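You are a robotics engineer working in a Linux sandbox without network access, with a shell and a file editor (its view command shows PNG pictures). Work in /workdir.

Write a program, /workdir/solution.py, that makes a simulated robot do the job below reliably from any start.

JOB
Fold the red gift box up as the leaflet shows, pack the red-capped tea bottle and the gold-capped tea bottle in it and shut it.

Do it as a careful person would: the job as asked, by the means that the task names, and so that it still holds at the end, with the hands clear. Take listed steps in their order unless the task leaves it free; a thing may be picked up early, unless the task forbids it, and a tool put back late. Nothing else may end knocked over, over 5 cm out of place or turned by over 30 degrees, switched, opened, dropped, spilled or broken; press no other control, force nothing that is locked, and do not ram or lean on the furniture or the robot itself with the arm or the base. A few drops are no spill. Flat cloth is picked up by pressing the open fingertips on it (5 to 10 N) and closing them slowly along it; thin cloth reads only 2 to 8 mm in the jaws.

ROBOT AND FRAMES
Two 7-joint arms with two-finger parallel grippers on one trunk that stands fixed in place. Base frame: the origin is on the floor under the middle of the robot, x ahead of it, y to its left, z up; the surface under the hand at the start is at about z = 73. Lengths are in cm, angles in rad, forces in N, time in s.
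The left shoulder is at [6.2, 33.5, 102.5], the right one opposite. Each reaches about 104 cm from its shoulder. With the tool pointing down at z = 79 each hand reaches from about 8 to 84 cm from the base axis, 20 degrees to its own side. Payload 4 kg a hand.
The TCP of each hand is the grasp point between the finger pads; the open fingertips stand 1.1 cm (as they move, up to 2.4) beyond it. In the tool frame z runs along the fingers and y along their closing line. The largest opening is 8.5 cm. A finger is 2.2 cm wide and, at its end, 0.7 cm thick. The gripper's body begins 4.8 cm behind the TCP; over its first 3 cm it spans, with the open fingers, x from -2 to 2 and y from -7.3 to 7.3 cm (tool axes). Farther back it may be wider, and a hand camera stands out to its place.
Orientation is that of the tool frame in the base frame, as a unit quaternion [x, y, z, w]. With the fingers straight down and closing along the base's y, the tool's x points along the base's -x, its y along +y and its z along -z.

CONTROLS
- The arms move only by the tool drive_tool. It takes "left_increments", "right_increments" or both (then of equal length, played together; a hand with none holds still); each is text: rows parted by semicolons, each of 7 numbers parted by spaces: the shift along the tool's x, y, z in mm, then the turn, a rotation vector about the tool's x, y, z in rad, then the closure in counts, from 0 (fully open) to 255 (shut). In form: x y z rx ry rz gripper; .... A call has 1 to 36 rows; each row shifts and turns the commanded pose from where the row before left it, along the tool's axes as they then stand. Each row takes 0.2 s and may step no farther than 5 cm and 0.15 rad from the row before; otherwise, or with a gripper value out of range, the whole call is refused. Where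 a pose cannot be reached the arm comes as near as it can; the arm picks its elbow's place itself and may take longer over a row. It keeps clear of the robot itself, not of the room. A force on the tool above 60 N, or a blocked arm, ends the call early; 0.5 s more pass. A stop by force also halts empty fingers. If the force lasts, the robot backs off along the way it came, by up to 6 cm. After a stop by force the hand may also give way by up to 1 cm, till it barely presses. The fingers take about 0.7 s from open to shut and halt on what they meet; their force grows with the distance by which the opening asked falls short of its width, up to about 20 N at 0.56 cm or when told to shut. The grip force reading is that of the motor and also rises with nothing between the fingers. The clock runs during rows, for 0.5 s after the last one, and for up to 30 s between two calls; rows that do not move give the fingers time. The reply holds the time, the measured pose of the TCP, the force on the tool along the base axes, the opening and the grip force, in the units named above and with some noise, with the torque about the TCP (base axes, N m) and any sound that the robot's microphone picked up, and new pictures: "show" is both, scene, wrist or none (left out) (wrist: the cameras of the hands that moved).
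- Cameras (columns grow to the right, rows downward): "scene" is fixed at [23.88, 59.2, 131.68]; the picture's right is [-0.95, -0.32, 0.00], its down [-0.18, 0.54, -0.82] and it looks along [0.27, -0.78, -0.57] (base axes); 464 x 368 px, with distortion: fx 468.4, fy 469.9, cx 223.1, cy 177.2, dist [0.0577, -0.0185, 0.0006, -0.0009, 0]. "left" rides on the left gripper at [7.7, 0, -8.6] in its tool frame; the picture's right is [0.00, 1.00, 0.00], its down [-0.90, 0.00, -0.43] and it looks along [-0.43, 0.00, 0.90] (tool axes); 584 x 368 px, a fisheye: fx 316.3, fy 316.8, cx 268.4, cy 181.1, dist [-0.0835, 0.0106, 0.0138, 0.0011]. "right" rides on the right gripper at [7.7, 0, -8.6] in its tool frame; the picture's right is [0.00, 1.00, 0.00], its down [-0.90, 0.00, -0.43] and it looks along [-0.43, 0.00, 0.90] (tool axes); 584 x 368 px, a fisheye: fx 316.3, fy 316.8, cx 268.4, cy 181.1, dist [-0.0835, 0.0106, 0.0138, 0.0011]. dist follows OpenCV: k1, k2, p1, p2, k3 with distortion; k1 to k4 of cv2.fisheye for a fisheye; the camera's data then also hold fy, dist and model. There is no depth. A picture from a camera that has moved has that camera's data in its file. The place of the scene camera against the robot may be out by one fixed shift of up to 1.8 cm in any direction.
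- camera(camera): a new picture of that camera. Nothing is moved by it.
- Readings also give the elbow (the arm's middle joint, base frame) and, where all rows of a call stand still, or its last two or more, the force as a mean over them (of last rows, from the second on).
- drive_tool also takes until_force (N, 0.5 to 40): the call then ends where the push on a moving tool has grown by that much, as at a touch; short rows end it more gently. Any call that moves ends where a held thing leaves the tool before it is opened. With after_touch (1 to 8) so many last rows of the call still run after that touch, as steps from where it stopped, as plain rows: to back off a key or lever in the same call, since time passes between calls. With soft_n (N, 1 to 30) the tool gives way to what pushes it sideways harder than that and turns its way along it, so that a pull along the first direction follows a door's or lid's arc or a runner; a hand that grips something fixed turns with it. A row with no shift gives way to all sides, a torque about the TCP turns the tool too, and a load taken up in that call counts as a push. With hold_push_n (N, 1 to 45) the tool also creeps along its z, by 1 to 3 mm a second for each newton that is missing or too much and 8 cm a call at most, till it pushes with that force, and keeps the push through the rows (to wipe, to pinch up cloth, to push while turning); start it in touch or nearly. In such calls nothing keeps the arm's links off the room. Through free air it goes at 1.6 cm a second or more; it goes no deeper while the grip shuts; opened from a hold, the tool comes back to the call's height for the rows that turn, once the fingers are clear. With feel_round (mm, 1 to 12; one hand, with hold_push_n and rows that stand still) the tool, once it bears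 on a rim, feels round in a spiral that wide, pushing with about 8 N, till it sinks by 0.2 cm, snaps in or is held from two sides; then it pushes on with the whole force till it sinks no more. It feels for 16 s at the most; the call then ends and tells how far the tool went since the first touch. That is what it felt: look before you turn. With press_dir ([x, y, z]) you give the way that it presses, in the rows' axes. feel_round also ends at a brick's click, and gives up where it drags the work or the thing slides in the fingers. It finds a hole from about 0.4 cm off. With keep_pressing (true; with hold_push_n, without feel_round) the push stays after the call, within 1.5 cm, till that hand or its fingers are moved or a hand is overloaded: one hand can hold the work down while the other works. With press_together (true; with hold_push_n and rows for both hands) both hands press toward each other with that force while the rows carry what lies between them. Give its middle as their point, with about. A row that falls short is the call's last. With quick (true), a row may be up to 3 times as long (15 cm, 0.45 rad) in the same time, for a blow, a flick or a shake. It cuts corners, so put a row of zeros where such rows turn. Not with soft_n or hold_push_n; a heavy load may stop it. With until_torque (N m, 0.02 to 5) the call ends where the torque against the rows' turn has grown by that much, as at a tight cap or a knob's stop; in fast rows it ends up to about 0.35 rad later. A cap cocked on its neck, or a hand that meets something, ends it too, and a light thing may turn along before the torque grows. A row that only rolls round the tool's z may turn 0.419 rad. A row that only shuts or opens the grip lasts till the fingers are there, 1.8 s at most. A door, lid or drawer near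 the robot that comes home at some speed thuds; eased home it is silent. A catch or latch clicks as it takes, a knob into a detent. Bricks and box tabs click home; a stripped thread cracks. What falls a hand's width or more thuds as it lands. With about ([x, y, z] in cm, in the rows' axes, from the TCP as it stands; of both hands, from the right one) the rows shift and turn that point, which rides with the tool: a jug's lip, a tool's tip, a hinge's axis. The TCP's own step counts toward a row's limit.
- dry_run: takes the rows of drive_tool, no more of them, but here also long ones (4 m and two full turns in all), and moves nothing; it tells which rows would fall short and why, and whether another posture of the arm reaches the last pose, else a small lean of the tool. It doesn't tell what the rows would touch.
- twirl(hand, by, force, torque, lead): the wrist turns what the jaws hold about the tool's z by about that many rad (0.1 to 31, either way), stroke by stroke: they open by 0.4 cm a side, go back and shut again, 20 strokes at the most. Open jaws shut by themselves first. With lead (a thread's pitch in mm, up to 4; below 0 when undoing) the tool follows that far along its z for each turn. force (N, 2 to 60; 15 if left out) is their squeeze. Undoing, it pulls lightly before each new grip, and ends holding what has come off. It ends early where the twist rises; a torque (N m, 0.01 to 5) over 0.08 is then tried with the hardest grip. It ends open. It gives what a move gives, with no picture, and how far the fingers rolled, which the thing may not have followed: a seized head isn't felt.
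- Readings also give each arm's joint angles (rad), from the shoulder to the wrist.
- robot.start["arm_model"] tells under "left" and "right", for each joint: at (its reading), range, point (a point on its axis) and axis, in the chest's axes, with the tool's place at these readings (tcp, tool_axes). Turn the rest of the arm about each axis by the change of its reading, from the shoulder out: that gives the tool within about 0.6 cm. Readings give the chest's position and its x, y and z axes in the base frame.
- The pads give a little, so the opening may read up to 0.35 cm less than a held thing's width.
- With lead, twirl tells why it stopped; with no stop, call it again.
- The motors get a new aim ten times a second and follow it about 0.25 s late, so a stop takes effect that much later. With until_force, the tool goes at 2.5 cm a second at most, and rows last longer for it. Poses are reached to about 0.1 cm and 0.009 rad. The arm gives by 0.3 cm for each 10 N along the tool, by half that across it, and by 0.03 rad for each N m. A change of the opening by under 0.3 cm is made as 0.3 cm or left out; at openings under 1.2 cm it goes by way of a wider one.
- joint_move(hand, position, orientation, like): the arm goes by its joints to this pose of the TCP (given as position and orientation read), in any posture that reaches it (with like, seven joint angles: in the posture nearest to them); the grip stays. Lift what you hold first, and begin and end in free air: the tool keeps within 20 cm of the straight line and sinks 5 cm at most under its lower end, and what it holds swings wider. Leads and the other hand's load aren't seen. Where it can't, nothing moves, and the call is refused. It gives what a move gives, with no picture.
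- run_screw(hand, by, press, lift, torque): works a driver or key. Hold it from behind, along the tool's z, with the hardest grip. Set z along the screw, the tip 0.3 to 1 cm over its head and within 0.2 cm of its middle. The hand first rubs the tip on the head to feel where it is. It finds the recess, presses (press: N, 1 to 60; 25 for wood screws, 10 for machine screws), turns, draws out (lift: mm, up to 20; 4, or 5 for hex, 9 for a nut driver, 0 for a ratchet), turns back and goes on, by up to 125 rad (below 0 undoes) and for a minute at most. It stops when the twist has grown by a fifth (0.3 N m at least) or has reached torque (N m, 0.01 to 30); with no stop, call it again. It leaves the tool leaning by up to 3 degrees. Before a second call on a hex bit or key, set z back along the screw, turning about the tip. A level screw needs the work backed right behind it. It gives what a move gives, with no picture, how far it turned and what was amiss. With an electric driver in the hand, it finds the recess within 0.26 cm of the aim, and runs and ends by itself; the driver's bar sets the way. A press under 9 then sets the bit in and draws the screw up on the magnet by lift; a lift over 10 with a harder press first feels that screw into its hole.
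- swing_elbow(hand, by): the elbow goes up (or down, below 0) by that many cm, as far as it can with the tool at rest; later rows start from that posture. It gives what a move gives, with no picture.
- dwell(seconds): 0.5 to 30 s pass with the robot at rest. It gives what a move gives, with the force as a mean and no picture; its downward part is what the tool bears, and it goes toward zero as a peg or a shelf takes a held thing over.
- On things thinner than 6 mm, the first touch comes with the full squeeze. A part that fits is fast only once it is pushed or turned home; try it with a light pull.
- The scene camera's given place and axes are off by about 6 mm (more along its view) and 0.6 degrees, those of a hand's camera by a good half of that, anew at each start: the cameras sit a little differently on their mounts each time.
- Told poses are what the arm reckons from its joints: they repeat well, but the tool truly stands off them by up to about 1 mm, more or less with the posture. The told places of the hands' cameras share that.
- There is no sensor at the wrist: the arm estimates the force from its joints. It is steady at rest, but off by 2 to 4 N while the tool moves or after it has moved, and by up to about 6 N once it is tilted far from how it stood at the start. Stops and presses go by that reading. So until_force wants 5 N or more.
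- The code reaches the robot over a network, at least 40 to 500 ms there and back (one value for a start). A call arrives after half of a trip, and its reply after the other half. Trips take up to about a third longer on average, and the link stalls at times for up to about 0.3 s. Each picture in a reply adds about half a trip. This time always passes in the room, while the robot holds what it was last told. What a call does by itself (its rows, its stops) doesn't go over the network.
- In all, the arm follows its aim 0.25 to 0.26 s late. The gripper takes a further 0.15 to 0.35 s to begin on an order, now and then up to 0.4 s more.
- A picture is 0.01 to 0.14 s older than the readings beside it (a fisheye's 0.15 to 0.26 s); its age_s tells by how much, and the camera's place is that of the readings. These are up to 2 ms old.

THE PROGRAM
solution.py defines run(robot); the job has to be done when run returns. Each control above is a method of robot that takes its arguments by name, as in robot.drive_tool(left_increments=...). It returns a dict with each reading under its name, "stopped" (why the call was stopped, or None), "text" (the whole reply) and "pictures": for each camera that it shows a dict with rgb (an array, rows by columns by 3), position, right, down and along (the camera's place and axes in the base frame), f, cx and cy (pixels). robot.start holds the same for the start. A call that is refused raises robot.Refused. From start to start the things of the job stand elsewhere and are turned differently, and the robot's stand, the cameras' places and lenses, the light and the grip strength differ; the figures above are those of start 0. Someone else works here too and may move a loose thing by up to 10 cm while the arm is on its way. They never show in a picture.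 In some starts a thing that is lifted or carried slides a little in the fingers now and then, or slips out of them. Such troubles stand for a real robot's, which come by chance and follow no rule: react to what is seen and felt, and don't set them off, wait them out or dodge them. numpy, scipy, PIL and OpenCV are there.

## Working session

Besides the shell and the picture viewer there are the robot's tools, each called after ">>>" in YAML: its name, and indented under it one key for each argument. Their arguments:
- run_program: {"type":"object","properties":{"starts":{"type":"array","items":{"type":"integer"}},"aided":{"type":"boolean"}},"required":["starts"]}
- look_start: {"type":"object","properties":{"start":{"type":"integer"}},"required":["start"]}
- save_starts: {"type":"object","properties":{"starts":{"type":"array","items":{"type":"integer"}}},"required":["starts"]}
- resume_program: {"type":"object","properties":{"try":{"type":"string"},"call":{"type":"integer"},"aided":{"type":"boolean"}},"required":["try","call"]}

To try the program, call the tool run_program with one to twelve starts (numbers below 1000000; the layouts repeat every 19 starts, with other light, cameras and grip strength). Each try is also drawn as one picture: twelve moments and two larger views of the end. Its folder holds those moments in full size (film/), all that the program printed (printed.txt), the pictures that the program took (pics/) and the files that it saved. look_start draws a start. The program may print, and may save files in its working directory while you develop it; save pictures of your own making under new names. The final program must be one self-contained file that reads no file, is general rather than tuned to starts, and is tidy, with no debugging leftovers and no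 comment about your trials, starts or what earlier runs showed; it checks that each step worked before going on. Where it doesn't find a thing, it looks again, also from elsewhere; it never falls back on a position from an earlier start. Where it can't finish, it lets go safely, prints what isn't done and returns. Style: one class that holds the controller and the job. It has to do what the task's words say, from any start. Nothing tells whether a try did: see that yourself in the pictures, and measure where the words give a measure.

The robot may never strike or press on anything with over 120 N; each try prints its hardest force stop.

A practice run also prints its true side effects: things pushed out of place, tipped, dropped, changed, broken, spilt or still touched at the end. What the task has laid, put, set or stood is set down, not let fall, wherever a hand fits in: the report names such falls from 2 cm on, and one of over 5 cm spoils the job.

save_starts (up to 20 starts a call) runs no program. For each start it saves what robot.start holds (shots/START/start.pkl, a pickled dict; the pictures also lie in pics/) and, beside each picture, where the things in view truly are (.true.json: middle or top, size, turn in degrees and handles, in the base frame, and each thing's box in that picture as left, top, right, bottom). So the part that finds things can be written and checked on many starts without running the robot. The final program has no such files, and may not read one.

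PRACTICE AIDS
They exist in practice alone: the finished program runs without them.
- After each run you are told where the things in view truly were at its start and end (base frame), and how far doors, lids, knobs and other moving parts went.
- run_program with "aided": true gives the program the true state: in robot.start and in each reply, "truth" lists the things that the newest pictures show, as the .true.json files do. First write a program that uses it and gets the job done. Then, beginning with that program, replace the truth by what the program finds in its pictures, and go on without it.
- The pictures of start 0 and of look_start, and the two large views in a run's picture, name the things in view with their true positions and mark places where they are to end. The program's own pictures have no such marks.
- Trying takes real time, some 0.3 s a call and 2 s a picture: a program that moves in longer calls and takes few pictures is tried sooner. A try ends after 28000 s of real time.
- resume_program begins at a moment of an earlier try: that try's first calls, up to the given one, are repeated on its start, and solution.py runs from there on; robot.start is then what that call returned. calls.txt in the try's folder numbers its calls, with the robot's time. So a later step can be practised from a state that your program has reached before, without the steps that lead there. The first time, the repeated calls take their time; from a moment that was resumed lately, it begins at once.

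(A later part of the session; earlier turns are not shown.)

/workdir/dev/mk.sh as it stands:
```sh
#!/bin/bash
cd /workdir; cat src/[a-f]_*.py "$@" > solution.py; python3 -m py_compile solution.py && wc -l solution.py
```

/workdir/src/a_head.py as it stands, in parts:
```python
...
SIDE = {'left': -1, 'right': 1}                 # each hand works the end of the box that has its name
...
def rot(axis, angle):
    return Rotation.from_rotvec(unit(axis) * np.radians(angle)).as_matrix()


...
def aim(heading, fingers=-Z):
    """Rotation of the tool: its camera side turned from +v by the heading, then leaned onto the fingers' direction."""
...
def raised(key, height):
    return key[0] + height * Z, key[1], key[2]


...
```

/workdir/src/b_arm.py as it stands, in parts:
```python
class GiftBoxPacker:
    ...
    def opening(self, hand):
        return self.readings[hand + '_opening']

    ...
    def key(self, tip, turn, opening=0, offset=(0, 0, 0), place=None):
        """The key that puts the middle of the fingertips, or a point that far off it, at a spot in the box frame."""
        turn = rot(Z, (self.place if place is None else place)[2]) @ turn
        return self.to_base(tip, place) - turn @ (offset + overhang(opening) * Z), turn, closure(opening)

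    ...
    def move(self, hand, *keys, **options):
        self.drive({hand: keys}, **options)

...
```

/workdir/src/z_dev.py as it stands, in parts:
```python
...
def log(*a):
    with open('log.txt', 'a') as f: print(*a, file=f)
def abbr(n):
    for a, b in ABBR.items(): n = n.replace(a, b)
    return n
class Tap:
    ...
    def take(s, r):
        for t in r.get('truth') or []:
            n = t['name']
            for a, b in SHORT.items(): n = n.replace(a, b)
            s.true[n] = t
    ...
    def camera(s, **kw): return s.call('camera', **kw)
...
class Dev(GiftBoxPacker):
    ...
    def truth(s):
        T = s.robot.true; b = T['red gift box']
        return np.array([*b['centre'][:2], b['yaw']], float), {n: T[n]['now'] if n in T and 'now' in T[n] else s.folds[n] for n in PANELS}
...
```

```bash
cd /workdir; grep -B3 '!' runs/049_start0/log.txt | head -24 | cut -c1-220; echo; grep -E 'latch|roll_wall|!' runs/049_start14/log.txt | cut -c1-150
```

```text
[27 69s] hold:324 R(0.0 1.5 2.3) F(1 1 2) | 
[28 71s] hold:325 R(-0.0 1.5 0.7) F(4 -3 42) | 
[29 74s] prise:336 L(-5.1 -15.7 1.4) F(-1 -0 -0) | 
   ! left hand out of reach, approached as far as the arm can: row 6 (row 6: the arm would meet the robot's body; short by 0.4 cm and 0.0 rad)
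--
[37 94s] hold:324 R(-0.0 1.5 2.2) F(-1 1 3) | 
[38 96s] hold:325 R(-0.1 1.5 0.7) F(1 -4 41) | 
[39 98s] prise:336 L(-5.0 -15.8 1.4) F(-0 0 -0) | 
   ! left hand out of reach, approached as far as the arm can: row 6 (row 6: the arm would meet the robot's body; short by 0.4 cm and 0.0 rad)
--
[47 117s] hold:324 R(0.0 1.5 2.3) F(0 1 2) | 
[48 119s] hold:325 R(-0.0 1.5 0.7) F(4 -4 40) | 
[49 120s] prise:336 L(-5.0 -15.8 1.4) F(-1 0 1) | 
   ! left hand out of reach, approached as far as the arm can: row 6 (row 6: the arm would meet the robot's body; short by 0.4 cm and 0.0 rad)
--
[57 139s] hold:324 R(0.0 1.5 2.2) F(-1 -0 4) | 
[58 141s] hold:325 R(-0.1 1.5 0.7) F(4 -4 42) | 
[59 143s] prise:336 L(-5.0 -15.8 1.5) F(-0 -1 0) | 
   ! left hand out of reach, approached as far as the arm can: row 6 (row 6: the arm would meet the robot's body; short by 0.4 cm and 0.0 rad)

   ! stopped in row 4 (right hand): the held thing left the tool; the commanded pose is now the measured one
   ! stopped in row 3 (right hand): the held thing left the tool; the commanded pose is now the measured one
   ! stopped in row 3 (left hand): the held thing left the tool; the commanded pose is now the measured one
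   ! stopped in row 3 (left hand): the held thing left the tool; the commanded pose is now the measured one
   ! stopped in row 3 (right hand): the held thing left the tool; the commanded pose is now the measured one
   ! stopped in row 3 (left hand): the held thing left the tool; the commanded pose is now the measured one
   ! stopped in row 8 (left hand): the held thing left the tool; the commanded pose is now the measured one
[222 639s] roll_wall:575 R(10.8 0.5 7.1) F(-1 -0 2) | Rout=44
[223 642s] roll_wall:577 R(7.0 -0.4 7.7) F(1 1 1) | Rbear=90 Rin=76 Rout=85 Rtop=0 Rwing=96
[224 644s] roll_wall:580 R(7.3 -0.3 6.2) F(0 -0 1) o6.03 | Rfear=90 Rin=94 Rout=88 Rtop=2
[225 645s] roll_wall:580 R(7.3 -0.1 5.4) F(-1 0 0) o5.40 | Rin=106 Rout=90 Rtop=4
[226 646s] roll_wall:580 R(7.6 0.0 4.7) F(-2 2 2) o4.53 | Lbear=85 Rin=120 Rtop=6
[227 648s] roll_wall:580 R(8.0 0.2 4.2) F(-2 1 2) o3.39 J4=2.34 | Rin=134
[228 649s] roll_wall:580 R(8.3 0.3 3.9) F(-3 1 2) o2.67 | Rin=141 Rtop=10
[229 652s] roll_wall:580 R(8.7 0.3 3.6) F(-5 -1 4) o1.83 | Rin=133 Rtop=31
[230 653s] latch_wall:590 R(9.1 0.4 3.3) F(-3 -1 4) o0.99 | Rin=125 Rtop=52
[231 656s] latch_wall:591 R(9.2 0.4 3.3) F(1 -7 26) o0.93 | Rin=122 Rtop=58
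[232 657s] latch_wall:594 R(9.1 0.3 2.3) F(-2 -4 6) o1.80 | Rtop=53
[233 659s] latch_wall:595 R(9.1 0.4 2.3) F(-3 -3 7) o1.05 | Rtop=56
[234 661s] latch_wall:598 R(9.2 0.4 2.2) F(0 -8 27) o0.96 | Rin=120 Rtop=60
[235 662s] latch_wall:598 R(9.2 0.4 2.1) F(2 -10 38) o0.96 | Rin=112 Rtop=68
[236 664s] latch_wall:598 R(9.2 0.4 2.0) F(4 -12 48) o0.96 | @50.8,0.0,-89
[237 666s] latch_wall:599 R(9.2 0.4 2.1) F(-4 -1 1) o0.96 | 
[238 667s] latch_wall:594 R(9.2 0.5 2.2) F(-2 -1 4) o1.80 | Rtop=63
[239 669s] latch_wall:595 R(9.2 0.5 2.2) F(-1 -3 7) o0.96 | Rin=116
[240 671s] latch_wall:598 R(9.2 0.5 2.1) F(0 -5 24) o0.96 | Rin=113 Rtop=67
[241 673s] latch_wall:598 R(9.2 0.5 2.1) F(3 -8 37) o0.96 | 
[242 675s] latch_wall:598 R(9.1 0.5 2.0) F(4 -10 47) o0.99 | @50.8,0.0,-88 Rin=110 Rtop=70
[243 676s] latch_wall:599 R(9.2 0.5 2.1) F(-3 -1 2) o0.96 | Rin=111
[244 678s] latch_wall:594 R(9.2 0.5 2.2) F(-3 -0 5) o1.83 | Rtop=65
[245 679s] latch_wall:595 R(9.2 0.5 2.2) F(-4 -0 6) o0.96 | Rin=115
[246 682s] latch_wall:598 R(9.2 0.6 2.1) F(0 -5 25) o0.96 | Rin=113 Rtop=67
[247 683s] latch_wall:598 R(9.2 0.6 2.1) F(2 -8 38) o0.96 | 
[248 685s] latch_wall:598 R(9.2 0.6 2.1) F(4 -10 48) o0.96 | Rin=111 Rtop=69
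[249 686s] latch_wall:599 R(9.2 0.5 2.1) F(-4 1 1) o0.96 | 
[250 688s] latch_wall:594 R(9.2 0.6 2.2) F(-4 -0 6) o1.80 | Rtop=64
[251 690s] latch_wall:595 R(9.2 0.6 2.2) F(-4 -0 6) o0.96 | Rin=115
[252 692s] latch_wall:598 R(9.2 0.6 2.1) F(-1 -5 26) o0.96 | 
[253 694s] latch_wall:598 R(9.2 0.6 2.1) F(1 -8 38) o0.96 | Rin=112 Rtop=68
[254 696s] latch_wall:598 R(9.2 0.6 2.1) F(3 -10 48) o0.96 | 
[255 697s] latch_wall:599 R(9.2 0.6 2.1) F(-4 1 1) o0.96 | 
[256 699s] latch_wall:602 R(9.2 0.6 2.9) F(-2 1 -0) o4.08 | Rtop=50
[257 702s] latch_wall:603 R(20.0 -3.9 18.2) F(1 0 -0) o4.08 | Rin=103 Rtop=46
[273 744s] roll_wall:575 R(10.8 0.5 7.2) F(-0 -1 1) | 
[274 747s] roll_wall:577 R(7.2 -0.3 7.7) F(8 -0 3) | Rin=82 Rout=81 Rtop=30
[275 748s] roll_wall:580 R(7.3 -0.3 6.3) F(1 -0 2) o6.03 | Lbear=82 Rin=85 Rout=87
[276 750s] roll_wall:580 R(7.4 -0.1 5.4) F(-0 1 2) o5.37 | Lfear=80
[277 751s] roll_wall:580 R(7.6 0.1 4.8) F(-2 1 3) o4.47 | Rin=94 Rout=89 Rtop=33
[278 753s] roll_wall:580 R(8.1 0.2 4.2) F(-1 1 2) o3.48 | Rin=106 Rtop=38
[279 754s] roll_wall:580 R(8.4 0.4 3.8) F(-1 1 1) o2.67 | Rin=114 Rtop=42
[280 756s] roll_wall:580 R(8.9 0.4 3.4) F(-3 -0 2) o1.44 | Rbear=90 Rfear=90 Rin=126 Rout=90 Rtop=46
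[281 757s] latch_wall:590 R(9.2 0.4 3.1) F(-3 -1 2) o0.93 | Rin=124 Rtop=55
[282 759s] latch_wall:591 R(9.2 0.5 3.1) F(-0 -7 25) o0.93 | Rin=121 Rtop=58
[283 761s] latch_wall:594 R(9.3 0.4 2.2) F(-2 -3 8) o1.80 | Rin=114 Rtop=64
[284 763s] latch_wall:595 R(9.1 0.4 2.2) F(-2 -3 9) o0.93 | Rin=116
[285 765s] latch_wall:598 R(9.2 0.4 2.1) F(1 -7 27) o0.93 | Rin=114 Rtop=66
[286 767s] latch_wall:598 R(9.2 0.4 2.1) F(3 -10 39) o0.93 | Rin=112 Rtop=67
[287 768s] latch_wall:598 R(9.2 0.4 2.0) F(5 -12 50) o0.93 | Rin=111 Rtop=69
[288 770s] latch_wall:599 R(9.2 0.4 2.1) F(-3 -1 3) o0.93 | 
[289 772s] latch_wall:594 R(9.2 0.5 2.2) F(-1 -1 6) o1.80 | Rtop=65
[290 773s] latch_wall:595 R(9.1 0.5 2.2) F(-2 -1 6) o0.93 | Rin=114
[291 775s] latch_wall:598 R(9.1 0.5 2.1) F(1 -5 26) o0.93 | 
[292 777s] latch_wall:598 R(9.1 0.5 2.1) F(4 -8 38) o0.93 | Rin=112 Rtop=68
[293 779s] latch_wall:598 R(9.1 0.5 2.0) F(5 -10 49) o0.93 | Rin=110 Rtop=69
[294 780s] latch_wall:599 R(9.1 0.5 2.1) F(-4 2 2) o0.93 | 
[295 782s] latch_wall:594 R(9.2 0.5 2.2) F(-2 0 6) o1.80 | Rtop=66
[296 784s] latch_wall:595 R(9.1 0.5 2.2) F(-3 1 6) o0.93 | Rin=114
[297 786s] latch_wall:598 R(9.1 0.6 2.1) F(1 -4 26) o0.93 | 
[298 788s] latch_wall:598 R(9.1 0.5 2.1) F(3 -7 38) o0.96 | Rin=112 Rtop=68
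[299 789s] latch_wall:598 R(9.1 0.6 2.1) F(5 -9 48) o0.96 | 
[300 791s] latch_wall:599 R(9.2 0.5 2.1) F(-4 3 1) o0.93 | 
[301 792s] latch_wall:594 R(9.2 0.6 2.2) F(-3 2 5) o1.77 | Rtop=65
[302 794s] latch_wall:595 R(9.2 0.6 2.2) F(-4 1 6) o0.93 | Rin=115
[303 796s] latch_wall:598 R(9.2 0.6 2.2) F(0 -4 26) o0.93 | 
[304 798s] latch_wall:598 R(9.1 0.6 2.1) F(2 -7 38) o0.93 | Rin=112 Rtop=68
[305 800s] latch_wall:598 R(9.1 0.6 2.1) F(4 -10 48) o0.93 | 
[306 801s] latch_wall:599 R(9.2 0.6 2.1) F(-4 2 1) o0.93 | 
[307 803s] latch_wall:602 R(9.3 0.6 2.8) F(-2 2 0) o4.05 | Rtop=54
[308 806s] latch_wall:603 R(20.0 -3.9 18.1) F(-1 -1 -0) o4.05 | Rtop=50
   ! stopped in row 3 (left hand): the held thing left the tool; the commanded pose is now the measured one
[325 852s] roll_wall:575 R(10.7 0.5 7.2) F(-0 -0 1) | 
[326 855s] roll_wall:577 R(7.3 -0.3 7.7) F(7 0 2) | Rin=83 Rout=81 Rtop=30
[327 857s] roll_wall:580 R(7.3 -0.3 6.2) F(1 0 2) o6.03 | @50.8,0.0,-88 Lfear=80 Rin=85 Rout=87
[328 858s] roll_wall:580 R(7.4 -0.1 5.4) F(1 2 1) o5.37 | 
[329 860s] roll_wall:580 R(7.6 0.0 4.7) F(-0 1 2) o4.47 | Lbear=80 Rin=95 Rtop=33
[330 861s] roll_wall:580 R(8.1 0.1 4.2) F(-2 2 1) o3.48 | Rin=107 Rtop=37
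[331 863s] roll_wall:580 R(8.4 0.4 3.8) F(-2 1 -0) o2.67 | Rin=115 Rout=89 Rtop=40
[332 864s] roll_wall:580 R(8.8 0.4 3.5) F(-3 1 3) o1.56 | Rbear=90 Rfear=90 Rin=126 Rout=90 Rtop=44
[333 865s] latch_wall:590 R(9.2 0.5 3.1) F(-0 1 1) o0.93 | Rin=125 Rtop=54
   ! stopped in row 2 (right hand): the held thing left the tool; the commanded pose is now the measured one
[334 867s] latch_wall:590 R(9.2 0.6 3.1) F(-1 0 2) o0.93 | @50.9,0.0,-87 Rin=123 Rtop=57
[335 869s] latch_wall:591 R(9.2 0.6 3.1) F(3 -6 26) o0.93 | Rin=121 Rtop=58
[336 870s] latch_wall:594 R(9.0 0.4 2.2) F(-1 -2 9) o1.80 | Rin=109 Rtop=65 bwall=91
[337 872s] latch_wall:595 R(9.2 0.6 2.2) F(-0 1 9) o0.96 | @50.9,0.0,-86 Rin=114
[338 874s] latch_wall:598 R(9.2 0.6 2.0) F(3 -3 25) o0.96 | Rin=100 Rtop=80
   ! heard: click, click
[339 875s] latch_wall:599 R(9.2 0.5 2.0) F(-1 3 3) o0.96 | 
[340 877s] latch_wall:602 R(9.2 0.5 2.8) F(-0 3 1) o3.99 | 
[341 880s] latch_wall:603 R(20.0 -3.8 18.0) F(-0 -0 -1) o3.99 | @51.0,0.0,-87 Lfear=78
   ! stopped in row 3 (right hand): the held thing left the tool; the commanded pose is now the measured one
   ! stopped in row 8 (right hand): the held thing left the tool; the commanded pose is now the measured one
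[386 1012s] roll_wall:575 L(-10.8 0.5 7.2) F(-1 -2 0) | Lout=45
[387 1014s] roll_wall:577 L(-6.9 -0.5 7.6) F(-4 -0 1) | Lout=88
[388 1017s] roll_wall:580 L(-7.2 -0.3 6.2) F(-3 -3 0) o6.03 | Lout=90
[389 1018s] roll_wall:580 L(-7.3 -0.1 5.5) F(-2 -2 3) o5.37 | Lin=105
[390 1020s] roll_wall:580 L(-7.6 0.0 4.7) F(-3 -4 3) o4.53 J4=2.35 | Lin=120 Ltop=5
[391 1022s] roll_wall:580 L(-8.1 0.3 4.3) F(-3 -2 4) o3.33 J5=-2.90 | Lfear=90 Lin=134
[392 1023s] roll_wall:580 L(-8.4 0.4 3.9) F(-3 -2 6) o2.52 J5=-2.93 | Lin=140 Ltop=14
[393 1025s] roll_wall:580 L(-8.8 0.4 3.7) F(-2 -4 11) o1.83 J5=-2.94 | Lin=132 Ltop=32
[394 1026s] latch_wall:590 L(-9.3 0.5 3.3) F(-3 -5 9) o0.96 J5=-2.91 | Lin=125 Ltop=53
[395 1028s] latch_wall:591 L(-9.3 0.5 3.3) F(-5 -11 34) o0.93 | Lin=120 Ltop=59
[396 1030s] latch_wall:594 L(-9.1 0.3 2.3) F(-2 -9 11) o1.80 | Lin=118 Ltop=54
[397 1032s] latch_wall:595 L(-9.3 0.4 2.2) F(-2 -8 13) o1.05 | Lin=121 Ltop=57
[398 1034s] latch_wall:598 L(-9.3 0.4 2.1) F(-3 -10 32) o0.96 | Lin=114 Ltop=66
[399 1036s] latch_wall:598 L(-9.3 0.4 1.8) F(-2 -4 6) o0.96 | @51.4,-0.4,-86 Lin=90 Ltop=90
   ! heard: click, click
   ! stopped in row 4 (left hand): the held thing left the tool; the commanded pose is now the measured one
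[400 1038s] latch_wall:598 L(-9.3 0.6 1.8) F(-1 -3 7) o0.96 | @51.4,-0.4,-87
   ! stopped in row 3 (left hand): the held thing left the tool; the commanded pose is now the measured one
[401 1039s] latch_wall:598 L(-9.2 0.6 1.8) F(-5 -8 44) o0.96 | 
[402 1040s] latch_wall:599 L(-9.2 0.6 1.9) F(-1 -1 6) o0.96 | @51.4,-0.4,-87 t1
[403 1043s] latch_wall:602 L(-9.3 0.4 2.8) F(-1 -3 2) o3.99 | @51.3,-0.4,-87
[404 1046s] latch_wall:603 L(-20.0 -4.1 18.0) F(-1 -2 1) o3.99 J5=-3.02 | 
```

```bash
cd /workdir; ls -la --time-style=full-iso runs/049_start0 runs/049_start14 | cut -c30-; sed -n '/^\[40[5-9] /,$p' runs/049_start14/log.txt | grep -v -E 'straighten|rise' | cut -c1-170 | head -75
```

```text
4096 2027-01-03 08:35:27.339099776 +0000 .
4096 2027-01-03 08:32:55.619093377 +0000 ..
1380 1970-01-01 00:00:00.000000000 +0000 calls.txt
4096 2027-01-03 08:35:27.327099775 +0000 film
3110 1970-01-01 00:00:00.000000000 +0000 film.png
4758 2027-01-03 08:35:14.856778781 +0000 log.txt
4096 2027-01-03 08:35:14.838228468 +0000 pics
 300 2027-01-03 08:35:14.856480341 +0000 printed.txt
1248 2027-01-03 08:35:14.856480341 +0000 records.pkl
5362 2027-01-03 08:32:55.628164307 +0000 solution.py



4096 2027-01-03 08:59:36.935160917 +0000 .
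4096 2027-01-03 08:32:55.619093377 +0000 ..
2041 1970-01-01 00:00:00.000000000 +0000 calls.txt
4096 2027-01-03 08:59:36.759160910 +0000 film
0535 1970-01-01 00:00:00.000000000 +0000 film.png
7998 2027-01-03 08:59:17.316503148 +0000 log.txt
2288 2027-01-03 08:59:17.287543837 +0000 pics
  30 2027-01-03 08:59:17.313277415 +0000 printed.txt
3323 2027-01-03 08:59:17.313277415 +0000 records.pkl
5362 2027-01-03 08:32:55.607079472 +0000 solution.py
[405 1047s] lock_left_end:623 R(9.3 -0.1 19.0) F(1 -2 1) | 
[409 1060s] take:290 L(-17.9 -3.6 31.6) F(-0 -2 0) R(17.4 1.9 32.4) F(-1 1 2) | 
[410 1063s] pick:676 R(45.1 9.4 25.8) F(-1 0 0) | 
[411 1065s] pick:680 R(45.3 9.4 13.8) F(-1 -0 1) | 
[412 1067s] pick:681 R(45.3 9.5 12.7) F(-1 -1 1) o3.93 | gol@63.0,-45.2,80.3 t1
[413 1073s] carry:692 R(4.9 0.5 13.6) F(-0 -0 -4) o3.93 | gol@52.0,-5.4,81.3
[414 1075s] carry:693 R(5.0 0.6 13.0) F(0 -1 -1) o3.93 | gol@52.0,-5.4,80.6
[415 1076s] carry:697 R(5.0 0.5 13.3) F(-1 -0 -0) o6.09 | 
[416 1077s] carry:698 R(5.1 0.5 22.1) F(1 -1 0) o6.09 | 
[420 1083s] take:290 L(-17.9 -3.6 31.6) F(-1 -2 2) R(17.4 1.8 32.4) F(-1 -0 1) | 
[421 1088s] lay_down:722 R(4.3 0.5 14.4) F(-1 0 1) o6.00 elb98 | 
[422 1090s] lay_down:723 R(4.0 0.5 14.5) F(-1 -0 1) o3.93 elb98 | gol@52.0,-5.4,80.7 t1
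[423 1095s] lay_down:727 R(-6.6 3.3 2.2) F(1 -1 0) o3.87 | gol@54.4,-1.4,77.0 t83 lid=-54
[424 1097s] lay_down:729 R(-6.7 3.2 2.3) F(0 -0 -0) o4.65 | @51.4,-0.5,-86 gol@55.0,-1.1,76.1 t90
[425 1099s] lay_down:730 R(-6.7 -0.4 15.8) F(-1 0 0) o4.65 | 
[429 1109s] take:290 L(-17.9 -3.6 31.6) F(0 -2 2) R(17.4 1.8 32.4) F(-1 -0 2) | 
[430 1112s] pick:676 L(-44.5 14.8 25.7) F(-0 -1 1) | 
[431 1114s] pick:680 L(-44.6 14.7 13.7) F(-1 -2 2) | 
[432 1115s] pick:681 L(-44.6 14.8 12.6) F(-1 -2 2) o3.96 | 
[433 1123s] carry:692 L(5.1 -3.1 13.7) F(-1 -2 -2) o3.93 | red@48.6,-5.8,81.4
[434 1124s] carry:693 L(5.1 -3.1 12.9) F(-1 -3 -0) o3.93 | red@48.6,-5.8,80.6
[435 1125s] carry:697 L(5.1 -3.1 13.3) F(-2 -2 2) o6.00 | 
[436 1126s] carry:698 L(5.1 -3.1 22.1) F(-1 -2 1) o6.00 | 
[440 1132s] take:290 L(-18.1 -3.3 31.6) F(1 -2 2) R(17.3 1.6 32.4) F(-0 -0 1) | 
[441 1137s] lay_down:722 R(4.4 -3.2 14.5) F(-0 1 3) o5.97 elb98 | 
[442 1139s] lay_down:723 R(4.0 -3.2 14.5) F(-0 1 3) o3.93 elb98 | 
[443 1145s] lay_down:727 R(-6.7 -3.0 2.2) F(1 -1 -3) o3.96 | red@48.7,-0.8,76.1 t90
[444 1147s] lay_down:729 R(-6.7 -2.9 2.3) F(1 -2 1) o4.59 | red@49.1,-0.8,76.1 t90
[445 1149s] lay_down:730 R(-6.6 0.7 15.8) F(1 -1 -2) o4.59 | 
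[449 1157s] take:290 L(-18.1 -3.3 31.6) F(-1 -3 2) R(17.3 1.5 32.4) F(-0 0 1) | 
[450 1161s] approach:305 L(-10.2 -4.5 17.0) F(-1 -2 2) R(6.9 19.5 21.2) F(1 -0 0) | 
[451 1163s] shut_lid:644 L(-10.3 -4.5 8.5) F(-1 -2 1) R(2.5 20.6 12.3) F(0 -0 1) | 
[452 1164s] shut_lid:645 L(-10.1 -4.5 6.8) F(-1 -4 10) | 
[453 1170s] shut_lid:646 R(3.5 -0.6 15.6) F(-0 0 2) | Rtop=79 lid=43
[454 1171s] shut_lid:647 L(-10.2 -4.6 8.4) F(-1 -1 1) | 
[455 1174s] shut_lid:651 L(-4.5 -11.8 11.1) F(-1 -3 1) J4=2.37 | 
[456 1176s] shut_lid:652 L(-4.5 -9.8 9.7) F(-2 -2 3) J4=2.35 R(3.5 -2.1 13.9) F(0 1 2) | lid=54
[457 1178s] shut_lid:653 L(-4.5 -5.9 9.7) F(-1 -4 1) | tuck=110
[458 1180s] shut_lid:655 L(-4.5 -5.9 9.6) F(-1 -4 1) R(3.5 -2.6 13.4) F(1 2 2) | lid=57 tuck=112
[459 1181s] shut_lid:655 L(-4.4 -5.9 9.2) F(-0 -4 3) R(3.4 -2.9 12.9) F(1 2 2) | lid=60 tuck=114
[460 1182s] shut_lid:655 L(-4.4 -6.0 9.0) F(0 -5 3) R(3.5 -3.2 12.3) F(-0 1 3) | lid=63 tuck=115
[461 1183s] shut_lid:655 L(-4.5 -6.2 8.9) F(-0 -3 2) R(3.5 -3.5 11.7) F(-0 2 2) | lid=66
[462 1185s] shut_lid:655 L(-4.5 -6.5 8.9) F(-1 -2 1) R(3.5 -3.8 11.1) F(0 1 2) | @51.4,-0.5,-87 lid=69 tuck=111
[463 1189s] shut_lid:656 L(-21.9 -10.0 26.0) F(-1 -3 -0) | tuck=103
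[464 1192s] shut_lid:657 R(3.5 -4.6 8.2) F(-0 -0 2) | lid=84
[465 1194s] shut_lid:660 R(3.5 -4.6 6.5) F(1 -2 5) | lid=92 tuck=102
[466 1200s] shut_lid:661 | 
[467 1204s] shut_lid:662 R(3.5 -4.7 21.1) F(0 0 0) | lid=57
[471 1215s] take:290 L(-18.1 -3.3 31.6) F(0 -2 1) R(17.3 1.5 32.3) F(-1 -0 1) | 
[472 1218s] approach:305 R(3.5 -0.5 23.6) F(-1 -1 0) | 
[473 1220s] shut_lid:650 R(3.5 -0.6 15.6) F(1 -1 1) | 
[474 1225s] shut_lid:651 L(-4.5 -11.8 11.1) F(-1 -3 1) J4=2.38 | 
[475 1226s] shut_lid:652 L(-4.5 -9.7 9.8) F(-2 -3 1) J4=2.35 R(3.5 -2.1 14.0) F(0 -0 0) | 
[476 1229s] shut_lid:653 L(-4.5 -5.9 9.7) F(-1 -4 1) | tuck=111
[477 1231s] shut_lid:655 L(-4.5 -5.9 9.5) F(-2 -4 2) R(3.4 -2.6 13.4) F(1 -0 2) | tuck=113
[478 1232s] shut_lid:655 L(-4.4 -5.8 9.2) F(-2 -4 2) R(3.4 -2.9 12.8) F(0 0 2) | lid=61 tuck=116
[479 1233s] shut_lid:655 L(-4.5 -6.0 9.0) F(-1 -3 2) R(3.4 -3.2 12.3) F(1 0 2) | lid=63
[480 1234s] shut_lid:655 L(-4.5 -6.2 8.9) F(-1 -4 2) R(3.4 -3.5 11.8) F(-1 0 1) | lid=67
[481 1236s] shut_lid:655 L(-4.5 -6.4 8.9) F(-1 -3 1) R(3.4 -3.8 11.1) F(-1 0 2) | lid=70 tuck=113
[482 1240s] shut_lid:656 L(-22.0 -10.1 26.0) F(1 -2 -0) | tuck=102
[483 1243s] shut_lid:657 R(3.4 -4.5 8.2) F(-0 0 1) | lid=84
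[484 1246s] shut_lid:660 R(3.4 -4.6 6.5) F(1 -1 5) | lid=92
[485 1251s] shut_lid:661 | 
[486 1255s] shut_lid:662 R(3.5 -4.7 21.1) F(-0 -0 0) | lid=67
[490 1266s] take:290 L(-17.9 -3.6 31.6) F(-0 -1 1) R(17.4 1.8 32.4) F(-1 0 1) | 
[491 1269s] approach:305 R(3.6 -0.5 23.7) F(-0 0 0) | 
[492 1271s] shut_lid:650 R(3.6 -0.5 15.6) F(-0 -0 1) | 
[493 1275s] shut_lid:651 L(-4.6 -11.8 11.1) F(-1 -2 1) J4=2.38 | 
[494 1277s] shut_lid:652 L(-4.5 -9.8 9.7) F(-1 -3 2) J4=2.36 R(3.5 -2.1 14.0) F(0 -1 1) | 
[495 1279s] shut_lid:653 L(-4.5 -6.0 9.7) F(-0 -6 2) | @51.6,-0.5,-87 tuck=109
[496 1280s] shut_lid:655 L(-4.5 -5.9 9.5) F(-1 -6 3) R(3.5 -2.5 13.4) F(-0 -0 1) | tuck=114
[497 1282s] shut_lid:655 L(-4.4 -5.9 9.3) F(-0 -3 4) R(3.5 -2.9 12.9) F(-1 -0 1) | lid=62 tuck=109
[498 1283s] shut_lid:655 L(-4.5 -5.9 9.0) F(-1 -3 3) R(3.5 -3.2 12.3) F(-1 -0 2) | lid=65
[499 1284s] shut_lid:655 L(-4.5 -6.2 8.9) F(-1 -2 1) R(3.5 -3.5 11.8) F(-0 -1 1) | lid=68 tuck=108
[500 1286s] shut_lid:655 L(-4.5 -6.4 8.9) F(-1 -1 3) R(3.6 -3.8 11.1) F(0 0 2) | lid=71 tuck=104
```

View /workdir/runs/049_start14/film.png

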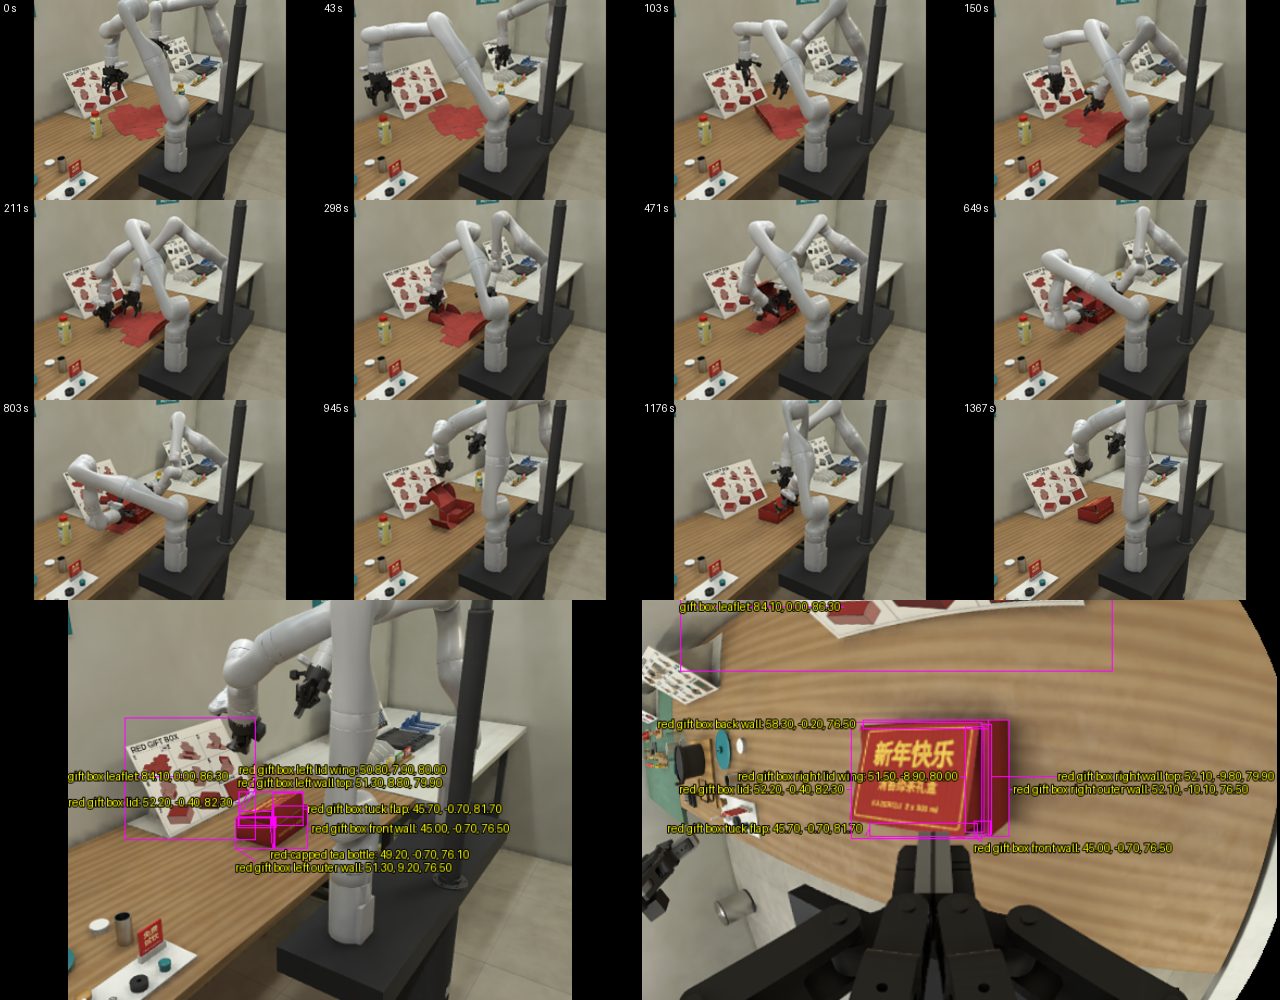

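```bash
cd /workdir; cat runs/048_start5/log.txt | cut -c1-200; cat runs/047_start5/log.txt | cut -c1-200 | tail -22; sed -n '/^\[500 /,$p' runs/049_start14/log.txt | grep -v -E 'straighten|rise' | grep -E 'lid=|tuck=' | cut -c1-150 | tail -12
```

```text
[1 854s] start L(-4.7 -6.7 9.7) F(2 -2 2) R(3.4 -2.0 14.0) F(1 3 1) | @50.7,-0.5,-91 Lfear=90 Lin=89 Lout=90 Ltop=91 Lwing=93 Rin=90 Rtop=90 Rwing=94 fwall=90 lid=53 tuck=104
g [-4.39 -5.91  9.78] [ 0. -3.  0.] [ 3.44 -2.05 14.05] [0. 3. 0.] [None, 53.2, 111.0, 90.1]
in59 [-4.42 -5.87  9.58] [-1. -3. -1.] [ 3.46 -2.51 13.39] [0. 3. 3.] [None, 57.0, 113.5, 90.1]
in62 [-4.43 -5.86  9.29] [-0. -4.  1.] [ 3.47 -2.89 12.85] [1. 3. 1.] [None, 60.0, 116.7, 90.1]
in65 [-4.41 -5.97  9.03] [ 3. -2.  1.] [ 3.45 -3.24 12.35] [3. 1. 3.] [None, 62.8, 117.0, 90.1]
in68 [-4.45 -6.15  8.87] [ 1. -4.  1.] [ 3.45 -3.52 11.78] [1. 3. 2.] [None, 65.8, 116.4, 90.1]
in71 [-4.42 -6.41  8.92] [ 1. -2.  0.] [ 3.46 -3.73 11.24] [3. 3. 4.] [None, 68.5, 113.4, 90.1]
away [-30.45  -6.33  29.5 ] [-0. -1.  2.] [ 3.46 -3.77 11.18] [2. 1. 2.] [91.1, 69.0, 103.5, 90.1]
down76 [-30.43  -6.33  29.46] [-0. -2.  3.] [ 3.43 -4.13 10.1 ] [1. 1. 2.] [91.1, 74.4, 101.5, 90.1]
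down81 [-30.43  -6.33  29.46] [-0. -2.  3.] [ 3.39 -4.4   9.1 ] [2. 1. 2.] [91.1, 79.2, 98.9, 90.1]
down85 [-30.43  -6.33  29.46] [-0. -2.  3.] [ 3.43 -4.58  8.19] [1. 3. 2.] [91.1, 83.4, 96.0, 89.8]
down88 [-30.43  -6.33  29.46] [-0. -2.  3.] [ 3.44 -4.66  7.55] [ 1. -0.  3.] [91.1, 86.4, 93.7, 89.4]
down90 [-30.43  -6.33  29.46] [-0. -2.  3.] [ 3.45 -4.6   7.15] [0. 0. 2.] [91.1, 88.3, 92.1, 89.3]
down92 [-30.43  -6.33  29.46] [-0. -2.  3.] [ 3.44 -4.63  6.78] [1. 1. 2.] [91.1, 90.1, 90.5, 89.2]
down94 [-30.43  -6.34  29.46] [-0. -2.  3.] [ 3.48 -4.63  6.61] [ 2. -1.  7.] [91.1, 90.9, 89.7, 89.3]
off [-30.43  -6.33  29.46] [-0. -2.  3.] [ 3.48 -4.63 21.17] [ 2.  0. -0.] [91.1, 90.9, 89.7, 89.3]
end [-30.43  -6.33  29.46] [-0. -2.  3.] [ 3.48 -4.64 21.12] [ 2.  0. -0.] [91.1, 90.9, 89.7, 89.3]
      red-tle [ 0.16 -3.3   3.1 ] t90 goldtle [0.05 3.1  3.1 ] t90 red cap [-6.64 -3.32  3.  ] t90
[1 834s] start L(-30.3 -6.2 30.1) F(2 -2 2) o6.0 R(29.7 -5.2 29.8) F(1 2 -0) o4.6 | @50.7,-0.5,-91 Lfear=90 Lin=89 Lout=90 Ltop=91 Lwing=93 Rbear=90 Rfear=90 Rin=90 Rout=90 Rtop=90 Rwing=94
[6 842s] hold L(-10.2 -4.7 6.8) F(0 -4 11) R(2.5 21.2 11.9) F(2 1 1) | bwall=90 fwall=90 lid=-58 tuck=99
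   joints [0.25, 0.627, -0.227, 1.841, -0.049, 0.618, -1.941] [-0.007, 0.993, -0.588, 1.103, 0.141, 0.806, -0.363] [29.89, 27.5, 136.7] [41.1, -33.89, 125.71]
[7 845s] upright R(2.8 7.8 18.0) F(0 2 1) | lid=-1.0
[8 848s] 45 R(3.4 -0.4 15.8) F(1 2 0) | lid=42
[11 854s] guide L(-4.7 -6.6 9.7) F(2 -2 2) | lid=53 tuck=104
[12 856s] in L(-4.6 -6.9 8.6) F(0 -4 0) R(3.4 -3.1 12.3) F(3 5 15) | fwall=87 lid=62 tuck=100
   ! stopped in row 6 (right hand): the force on the tool changed by as much as was asked; the commanded pose now lies on the row's line, as far along as the tool got
[14 863s] down R(3.4 -3.0 12.4) F(2 1 6) | lid=64 tuck=99
   ! stopped in row 22 (right hand): the force on the tool passed its limit at 64 N (the readings are from after the stop); the commanded pose is now the measured one
[15 868s] press R(3.3 -2.4 12.1) F(1 -0 4) | Ltop=87 Rin=92 Rtop=87 bwall=89 fwall=88 lid=65 tuck=94
[16 875s] press R(3.5 -4.0 7.3) F(3 6 18) | bwall=91 fwall=91 lid=87 tuck=50
[17 876s] press R(3.5 -4.0 7.2) F(4 5 22) | tuck=44
[19 886s] off R(3.6 -4.6 20.9) F(2 -0 -0) | lid=52 tuck=64
   home left [ 0.81  0.28  0.97  1.63 -0.23  1.36  0.19] -> [-0.405, 0.262, -0.616, 1.593, 0.15, 1.335, -0.229]
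[23 894s] end L(-30.4 -6.3 29.6) F(-1 -2 1) R(29.6 -5.1 29.4) F(1 2 0) | Lin=92
      red-tle [ 0.16 -3.6   3.1 ] t90 goldtle [0.05 3.1  3.1 ] t90
[502 1293s] shut_lid:657 R(3.5 -4.6 8.2) F(1 -1 2) | lid=84
[503 1295s] shut_lid:660 R(3.5 -4.6 6.5) F(0 -1 2) | lid=92
[505 1305s] shut_lid:662 R(3.5 -4.6 21.1) F(0 -0 0) | lid=67 tuck=103
[514 1330s] shut_lid:653 L(-4.5 -6.0 9.8) F(-1 -5 2) | @51.7,-0.5,-88 gol@55.2,-1.2,76.1 t90 tuck=110
[515 1331s] shut_lid:655 L(-4.5 -5.9 9.6) F(-1 -4 2) R(3.5 -2.6 13.3) F(0 -1 1) | lid=61
[517 1334s] shut_lid:655 L(-4.4 -6.0 9.0) F(-0 -4 3) R(3.4 -3.3 12.3) F(1 1 1) | lid=65
[518 1335s] shut_lid:655 L(-4.4 -6.1 8.9) F(-1 -3 3) R(3.4 -3.5 11.7) F(1 0 1) | lid=68
[519 1336s] shut_lid:655 L(-4.5 -6.4 8.9) F(-0 -2 2) R(3.4 -3.8 11.1) F(1 0 1) | lid=71 tuck=105
[520 1341s] shut_lid:656 L(-22.0 -10.0 26.0) F(-1 -2 1) | tuck=102
[521 1344s] shut_lid:657 R(3.4 -4.5 8.2) F(0 0 2) | lid=84
[522 1346s] shut_lid:660 R(3.4 -4.7 6.5) F(-0 -1 6) | lid=92
[524 1356s] shut_lid:662 R(3.4 -4.7 21.1) F(0 0 1) | lid=67 tuck=103
```

```bash
cd /workdir; cat dev/crease.py; ls pics | head -50; ls start0 start0/pics; cat runs/049_start14/printed.txt; grep -E 'tuck|wing' runs/049_start14/log.txt | cut -c1-140 | sed -n 1,60p
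```

```text
import numpy as np
W={'front wall':18.6,'back wall':18.6,'lid':17,'tuck flap':15.9,'ear':6.15,'wing':12.2,'outer wall':13.4,'wall top':12.8,'inner wall':12.8}
class Crease:
    def __init__(s,sim):
        s.m,s.d,s.qa=sim.m,sim.d,sim.qa; s.j=np.array([s.m.joint(n).id for n in sim.J]); s.dof=s.m.jnt_dofadr[s.j]
        s.w=np.array([[v for k,v in W.items() if n.endswith(k)][0] for n in sim.J])/18.6
        s.top=np.zeros(len(s.j)); s.r=np.zeros(len(s.j)); s.m.dof_frictionloss[s.dof]=.027*s.w
        s.m.dof_solref[s.dof]=[.004,1]; s.m.dof_solimp[s.dof,:2]=[.99,.999]; s.m.dof_armature[s.dof]=3e-5; s.tick()
    def tick(s):
        q=np.degrees(s.d.qpos[s.qa]); s.top=np.maximum(s.top,abs(q))
        for g in (1,-1):
            a=g*q; r=g*s.r; on=a>9
            r=np.where(on,np.maximum(r,.46*(a-10)),r); r=np.where(on&(.59*(a-9)>r),r+(.59*(a-9)-r)*.02/3.5,r); s.r=g*r
        s.m.qpos_spring[s.qa]=np.radians(s.r)
        s.m.jnt_stiffness[s.j]=s.w*np.interp(s.top,[16,25,40,53,68,83,125,180],[1.5,1.3,.85,.56,.42,.34,.25,.22])
    def state(s): return s.top.copy(),s.r.copy()
    def restore(s,x): s.top,s.r=x[0].copy(),x[1].copy()
a.png
lay.png
m.png
m1.png
m2.png
m_left.png
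m_right.png
s.png
start0:
pics

start0/pics:
000_left.json
000_left.png
000_right.json
000_right.png
000_scene.json
000_scene.png
FAILED could not shut the lid
[59 156s] prise:337 L(-4.4 33.4 0.3) F(-1 14 1) | @35.8,5.7,-89 tuck=2
[60 158s] prise:338 L(-4.4 33.4 0.7) F(-3 13 -1) | tuck=6
[61 160s] prise:339 L(-4.0 34.6 0.5) F(-0 -1 1) | tuck=1
[62 162s] prise:340 L(-4.3 33.2 0.3) F(-3 12 0) | @35.6,5.4,-88 tuck=3
[63 168s] prise:341 L(-4.2 30.1 5.2) F(-3 4 1) | tuck=61
[64 172s] crease:353 L(-3.9 21.9 1.0) F(-1 0 8) | tuck=172
[66 182s] crease:356 L(-4.0 31.5 14.0) F(-0 -1 -0) | tuck=102
[67 183s] crease_tuck:405 L(-15.3 26.3 17.8) F(0 -2 1) R(2.5 18.3 2.6) F(-1 2 -1) | 
[68 186s] crease_tuck:405 L(-16.0 26.0 18.0) F(-1 -1 -0) R(2.5 18.3 14.7) F(-0 1 1) | 
[75 202s] hold:325 R(2.0 18.5 0.7) F(5 -7 24) o7.23 | tuck=100
[78 207s] prise:338 L(-15.5 21.6 0.3) F(-14 -0 0) | Lwing=4
[79 209s] prise:339 L(-16.2 21.5 0.4) F(-0 -2 2) | Lwing=1
[81 217s] prise:341 L(-12.2 21.6 5.0) F(-8 -3 8) | Lwing=64
[82 220s] crease:353 L(-4.6 21.5 1.7) F(-1 -1 4) | Lwing=160
[84 230s] crease:356 L(-13.1 21.4 14.1) F(-1 -2 -1) | Lwing=94
[85 231s] crease_wing:414 R(2.0 18.3 8.9) F(-1 -1 1) o6.96 | 
[86 233s] crease_wing:414 R(2.0 18.3 14.7) F(-1 -0 1) o6.96 | 
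[96 257s] prise:338 R(15.3 21.5 0.3) F(9 1 -0) | Rwing=3
[97 259s] prise:339 R(16.2 21.5 0.3) F(0 1 0) | Rwing=1
[99 267s] prise:341 R(12.2 21.6 5.0) F(6 -0 5) | Rwing=62
[100 271s] crease:353 R(4.7 21.5 1.8) F(1 -0 2) | Rwing=158
[102 280s] crease:356 R(13.1 21.5 14.0) F(1 0 0) | Rwing=93
[103 281s] crease_wing:414 L(-2.1 18.3 8.9) F(-0 -1 -0) o6.93 | 
[104 282s] crease_wing:414 L(-2.0 18.3 14.8) F(-0 -1 0) o6.93 | 
[111 296s] fold_back_wall:433 L(-2.0 26.1 2.7) F(-1 -2 1) o0.27 | tuck=98
[114 306s] fold_back_wall:437 L(-2.0 14.5 18.9) F(-0 -2 -0) o0.27 | bwall=53 lid=10 tuck=78
[116 312s] fold_back_wall:439 L(-2.0 22.9 11.7) F(-2 -2 3) o0.27 | @35.6,5.5,-88 t1 bwall=26 lid=2 tuck=90
[119 319s] fold_back_wall:442 L(-2.1 27.9 2.0) F(-1 -2 1) | bwall=21 lid=0 tuck=96
[223 642s] roll_wall:577 R(7.0 -0.4 7.7) F(1 1 1) | Rbear=90 Rin=76 Rout=85 Rtop=0 Rwing=96
[258 704s] lock_right_end:615 L(-18.2 -2.2 20.0) F(0 -2 0) o6.33 | Lbear=83 Lfear=78 Rbear=84 Rfear=86 Rin=80 Rout=51 Rtop=32 Rwing=91
[457 1178s] shut_lid:653 L(-4.5 -5.9 9.7) F(-1 -4 1) | tuck=110
[458 1180s] shut_lid:655 L(-4.5 -5.9 9.6) F(-1 -4 1) R(3.5 -2.6 13.4) F(1 2 2) | lid=57 tuck=112
[459 1181s] shut_lid:655 L(-4.4 -5.9 9.2) F(-0 -4 3) R(3.4 -2.9 12.9) F(1 2 2) | lid=60 tuck=114
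[460 1182s] shut_lid:655 L(-4.4 -6.0 9.0) F(0 -5 3) R(3.5 -3.2 12.3) F(-0 1 3) | lid=63 tuck=115
[462 1185s] shut_lid:655 L(-4.5 -6.5 8.9) F(-1 -2 1) R(3.5 -3.8 11.1) F(0 1 2) | @51.4,-0.5,-87 lid=69 tuck=111
[463 1189s] shut_lid:656 L(-21.9 -10.0 26.0) F(-1 -3 -0) | tuck=103
[465 1194s] shut_lid:660 R(3.5 -4.6 6.5) F(1 -2 5) | lid=92 tuck=102
[476 1229s] shut_lid:653 L(-4.5 -5.9 9.7) F(-1 -4 1) | tuck=111
[477 1231s] shut_lid:655 L(-4.5 -5.9 9.5) F(-2 -4 2) R(3.4 -2.6 13.4) F(1 -0 2) | tuck=113
[478 1232s] shut_lid:655 L(-4.4 -5.8 9.2) F(-2 -4 2) R(3.4 -2.9 12.8) F(0 0 2) | lid=61 tuck=116
[481 1236s] shut_lid:655 L(-4.5 -6.4 8.9) F(-1 -3 1) R(3.4 -3.8 11.1) F(-1 0 2) | lid=70 tuck=113
[482 1240s] shut_lid:656 L(-22.0 -10.1 26.0) F(1 -2 -0) | tuck=102
[495 1279s] shut_lid:653 L(-4.5 -6.0 9.7) F(-0 -6 2) | @51.6,-0.5,-87 tuck=109
[496 1280s] shut_lid:655 L(-4.5 -5.9 9.5) F(-1 -6 3) R(3.5 -2.5 13.4) F(-0 -0 1) | tuck=114
[497 1282s] shut_lid:655 L(-4.4 -5.9 9.3) F(-0 -3 4) R(3.5 -2.9 12.9) F(-1 -0 1) | lid=62 tuck=109
[499 1284s] shut_lid:655 L(-4.5 -6.2 8.9) F(-1 -2 1) R(3.5 -3.5 11.8) F(-0 -1 1) | lid=68 tuck=108
[500 1286s] shut_lid:655 L(-4.5 -6.4 8.9) F(-1 -1 3) R(3.6 -3.8 11.1) F(0 0 2) | lid=71 tuck=104
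[501 1290s] shut_lid:656 L(-22.0 -10.0 26.0) F(-1 -2 2) | tuck=102
[505 1305s] shut_lid:662 R(3.5 -4.6 21.1) F(0 -0 0) | lid=67 tuck=103
[514 1330s] shut_lid:653 L(-4.5 -6.0 9.8) F(-1 -5 2) | @51.7,-0.5,-88 gol@55.2,-1.2,76.1 t90 tuck=110
[519 1336s] shut_lid:655 L(-4.5 -6.4 8.9) F(-0 -2 2) R(3.4 -3.8 11.1) F(1 0 1) | lid=71 tuck=105
[520 1341s] shut_lid:656 L(-22.0 -10.0 26.0) F(-1 -2 1) | tuck=102
[524 1356s] shut_lid:662 R(3.4 -4.7 21.1) F(0 0 1) | lid=67 tuck=103
```

```bash
cd /workdir; sed -n '/^\[20[0-9] /,/^\[222 /p' runs/049_start14/log.txt | cut -c1-170; cat > src/r.py <<'E'
def resume(robot, closed=()):
    s = Dev(robot)
    for c in ('scene', 'left', 'right'): s.robot.camera(camera=c)
    s.place, s.folds = s.truth(); s.far = 76
    for h in SIDE:
        if s.goal[h][2] > 238 and s.opening(h) < .5: s.goal[h] = (*s.goal[h][:2], 255)
    return s
def state(s, tag, names, cams=('scene', 'right')):
    s.robot.true = {}
    for c in cams: s.robot.take(s.robot.r.camera(camera=c)); s.robot.n += 1
    T = s.robot.true
    log('    >>', tag, ' '.join('%s=%.1f' % (abbr(n), T[n]['now']) for n in names if n in T))
E
cat > /tmp/r.py <<'E'
def run(robot):
    s = resume(robot); hand = 'right'
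    N = ['front wall', 'back wall', 'right outer wall', 'right wall top', 'right inner wall', 'right front ear', 'right back ear']
    turn, u = rot(X, 38) @ aim(0), 9.28
    def astride(z, opening, step=.3, still=3):
        s.move(hand, s.key([u, .5, z], turn, opening), step=step, still=still)
    state(s, 'start', N, ('scene', 'left', 'right'))
    astride(3, 0, step=.5); astride(1.8, 0); state(s, 'pull', N)
    astride(1.9, 1.8); astride(1.8, .8); state(s, 'op', N)
    for z in (.8, .1): astride(z, .8); state(s, 'press', N)
    for d in (.3, .3, .3):
        s.move('left', raised(s.goal['left'], d), step=.1, still=3); state(s, 'brace up', N)
        if s.clicks: break
E
dev/mk.sh src/z_dev.py src/r.py /tmp/r.py
```

```text
[200 574s] raise_outer_wall:515 | Rout=78
[201 577s] raise_outer_wall:516 R(25.0 0.0 9.1) F(-0 -1 -0) | Rout=42
[202 579s] raise_outer_wall:518 L(-3.5 -0.0 1.2) F(-0 -1 -0) o4.95 R(22.0 -3.6 15.7) F(0 -0 -0) | 
   ! stopped in row 8 (left hand): the held thing left the tool; the commanded pose is now the measured one
[203 581s] raise_outer_wall:518 L(-3.5 -0.0 14.7) F(-0 -2 1) o4.95 R(20.0 -6.0 20.0) F(-0 -1 -0) | 
[204 585s] rise:246 L(-17.5 -4.5 31.6) F(1 -2 2) R(17.6 2.7 32.4) F(-1 -1 -0) | 
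[205 586s] straighten:253 L(-17.4 -4.6 31.5) F(0 -2 2) | 
[206 587s] straighten:253 R(17.6 2.7 32.4) F(-1 -1 0) | 
[207 588s] take:290 L(-17.4 -4.6 31.5) F(0 -2 2) R(17.6 2.7 32.4) F(-1 -1 0) | 
[208 591s] approach:305 L(-18.0 -2.0 20.0) F(0 -1 2) o6.36 R(6.0 -14.1 16.0) F(1 1 1) | 
[209 594s] brace_walls:536 L(-7.0 3.2 9.0) F(-0 -3 1) o6.36 | 
[210 598s] brace_walls:537 L(-7.0 0.5 7.5) F(0 -4 14) o6.39 | bwall=92
[211 600s] brace_walls:538 R(-6.0 -11.0 3.4) F(-2 -1 2) | 
[212 603s] brace_walls:539 R(-6.0 -7.7 5.5) F(-1 -1 2) | Rfear=88 fwall=92
[213 606s] brace_walls:540 L(-7.1 0.2 6.9) F(-2 -7 22) o6.45 J7=3.05 | @50.4,0.1,-90 Lbear=81 Lfear=82
[214 608s] brace_walls:541 R(6.0 -14.1 16.0) F(-2 -0 1) | 
[215 611s] fold_lid_back:551 R(-1.0 4.4 12.8) F(-2 2 -0) | 
[216 617s] fold_lid_back:552 R(-0.9 12.8 7.2) F(-1 -1 4) | @50.6,0.0,-89 Lbear=85 bwall=91 lid=-92
[217 623s] fold_lid_back:553 | 
[218 630s] fold_lid_back:554 R(14.0 -5.9 20.0) F(-1 1 -0) | Lbear=83 bwall=92 lid=-57
[219 632s] rise:246 R(17.5 2.7 32.3) F(-1 1 2) | 
[220 635s] straighten:253 R(17.6 2.8 32.4) F(-0 0 1) | 
[221 636s] take:290 R(17.6 2.8 32.4) F(-0 0 1) | 
[222 639s] roll_wall:575 R(10.8 0.5 7.1) F(-1 -0 2) | Rout=44
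900 solution.py
```

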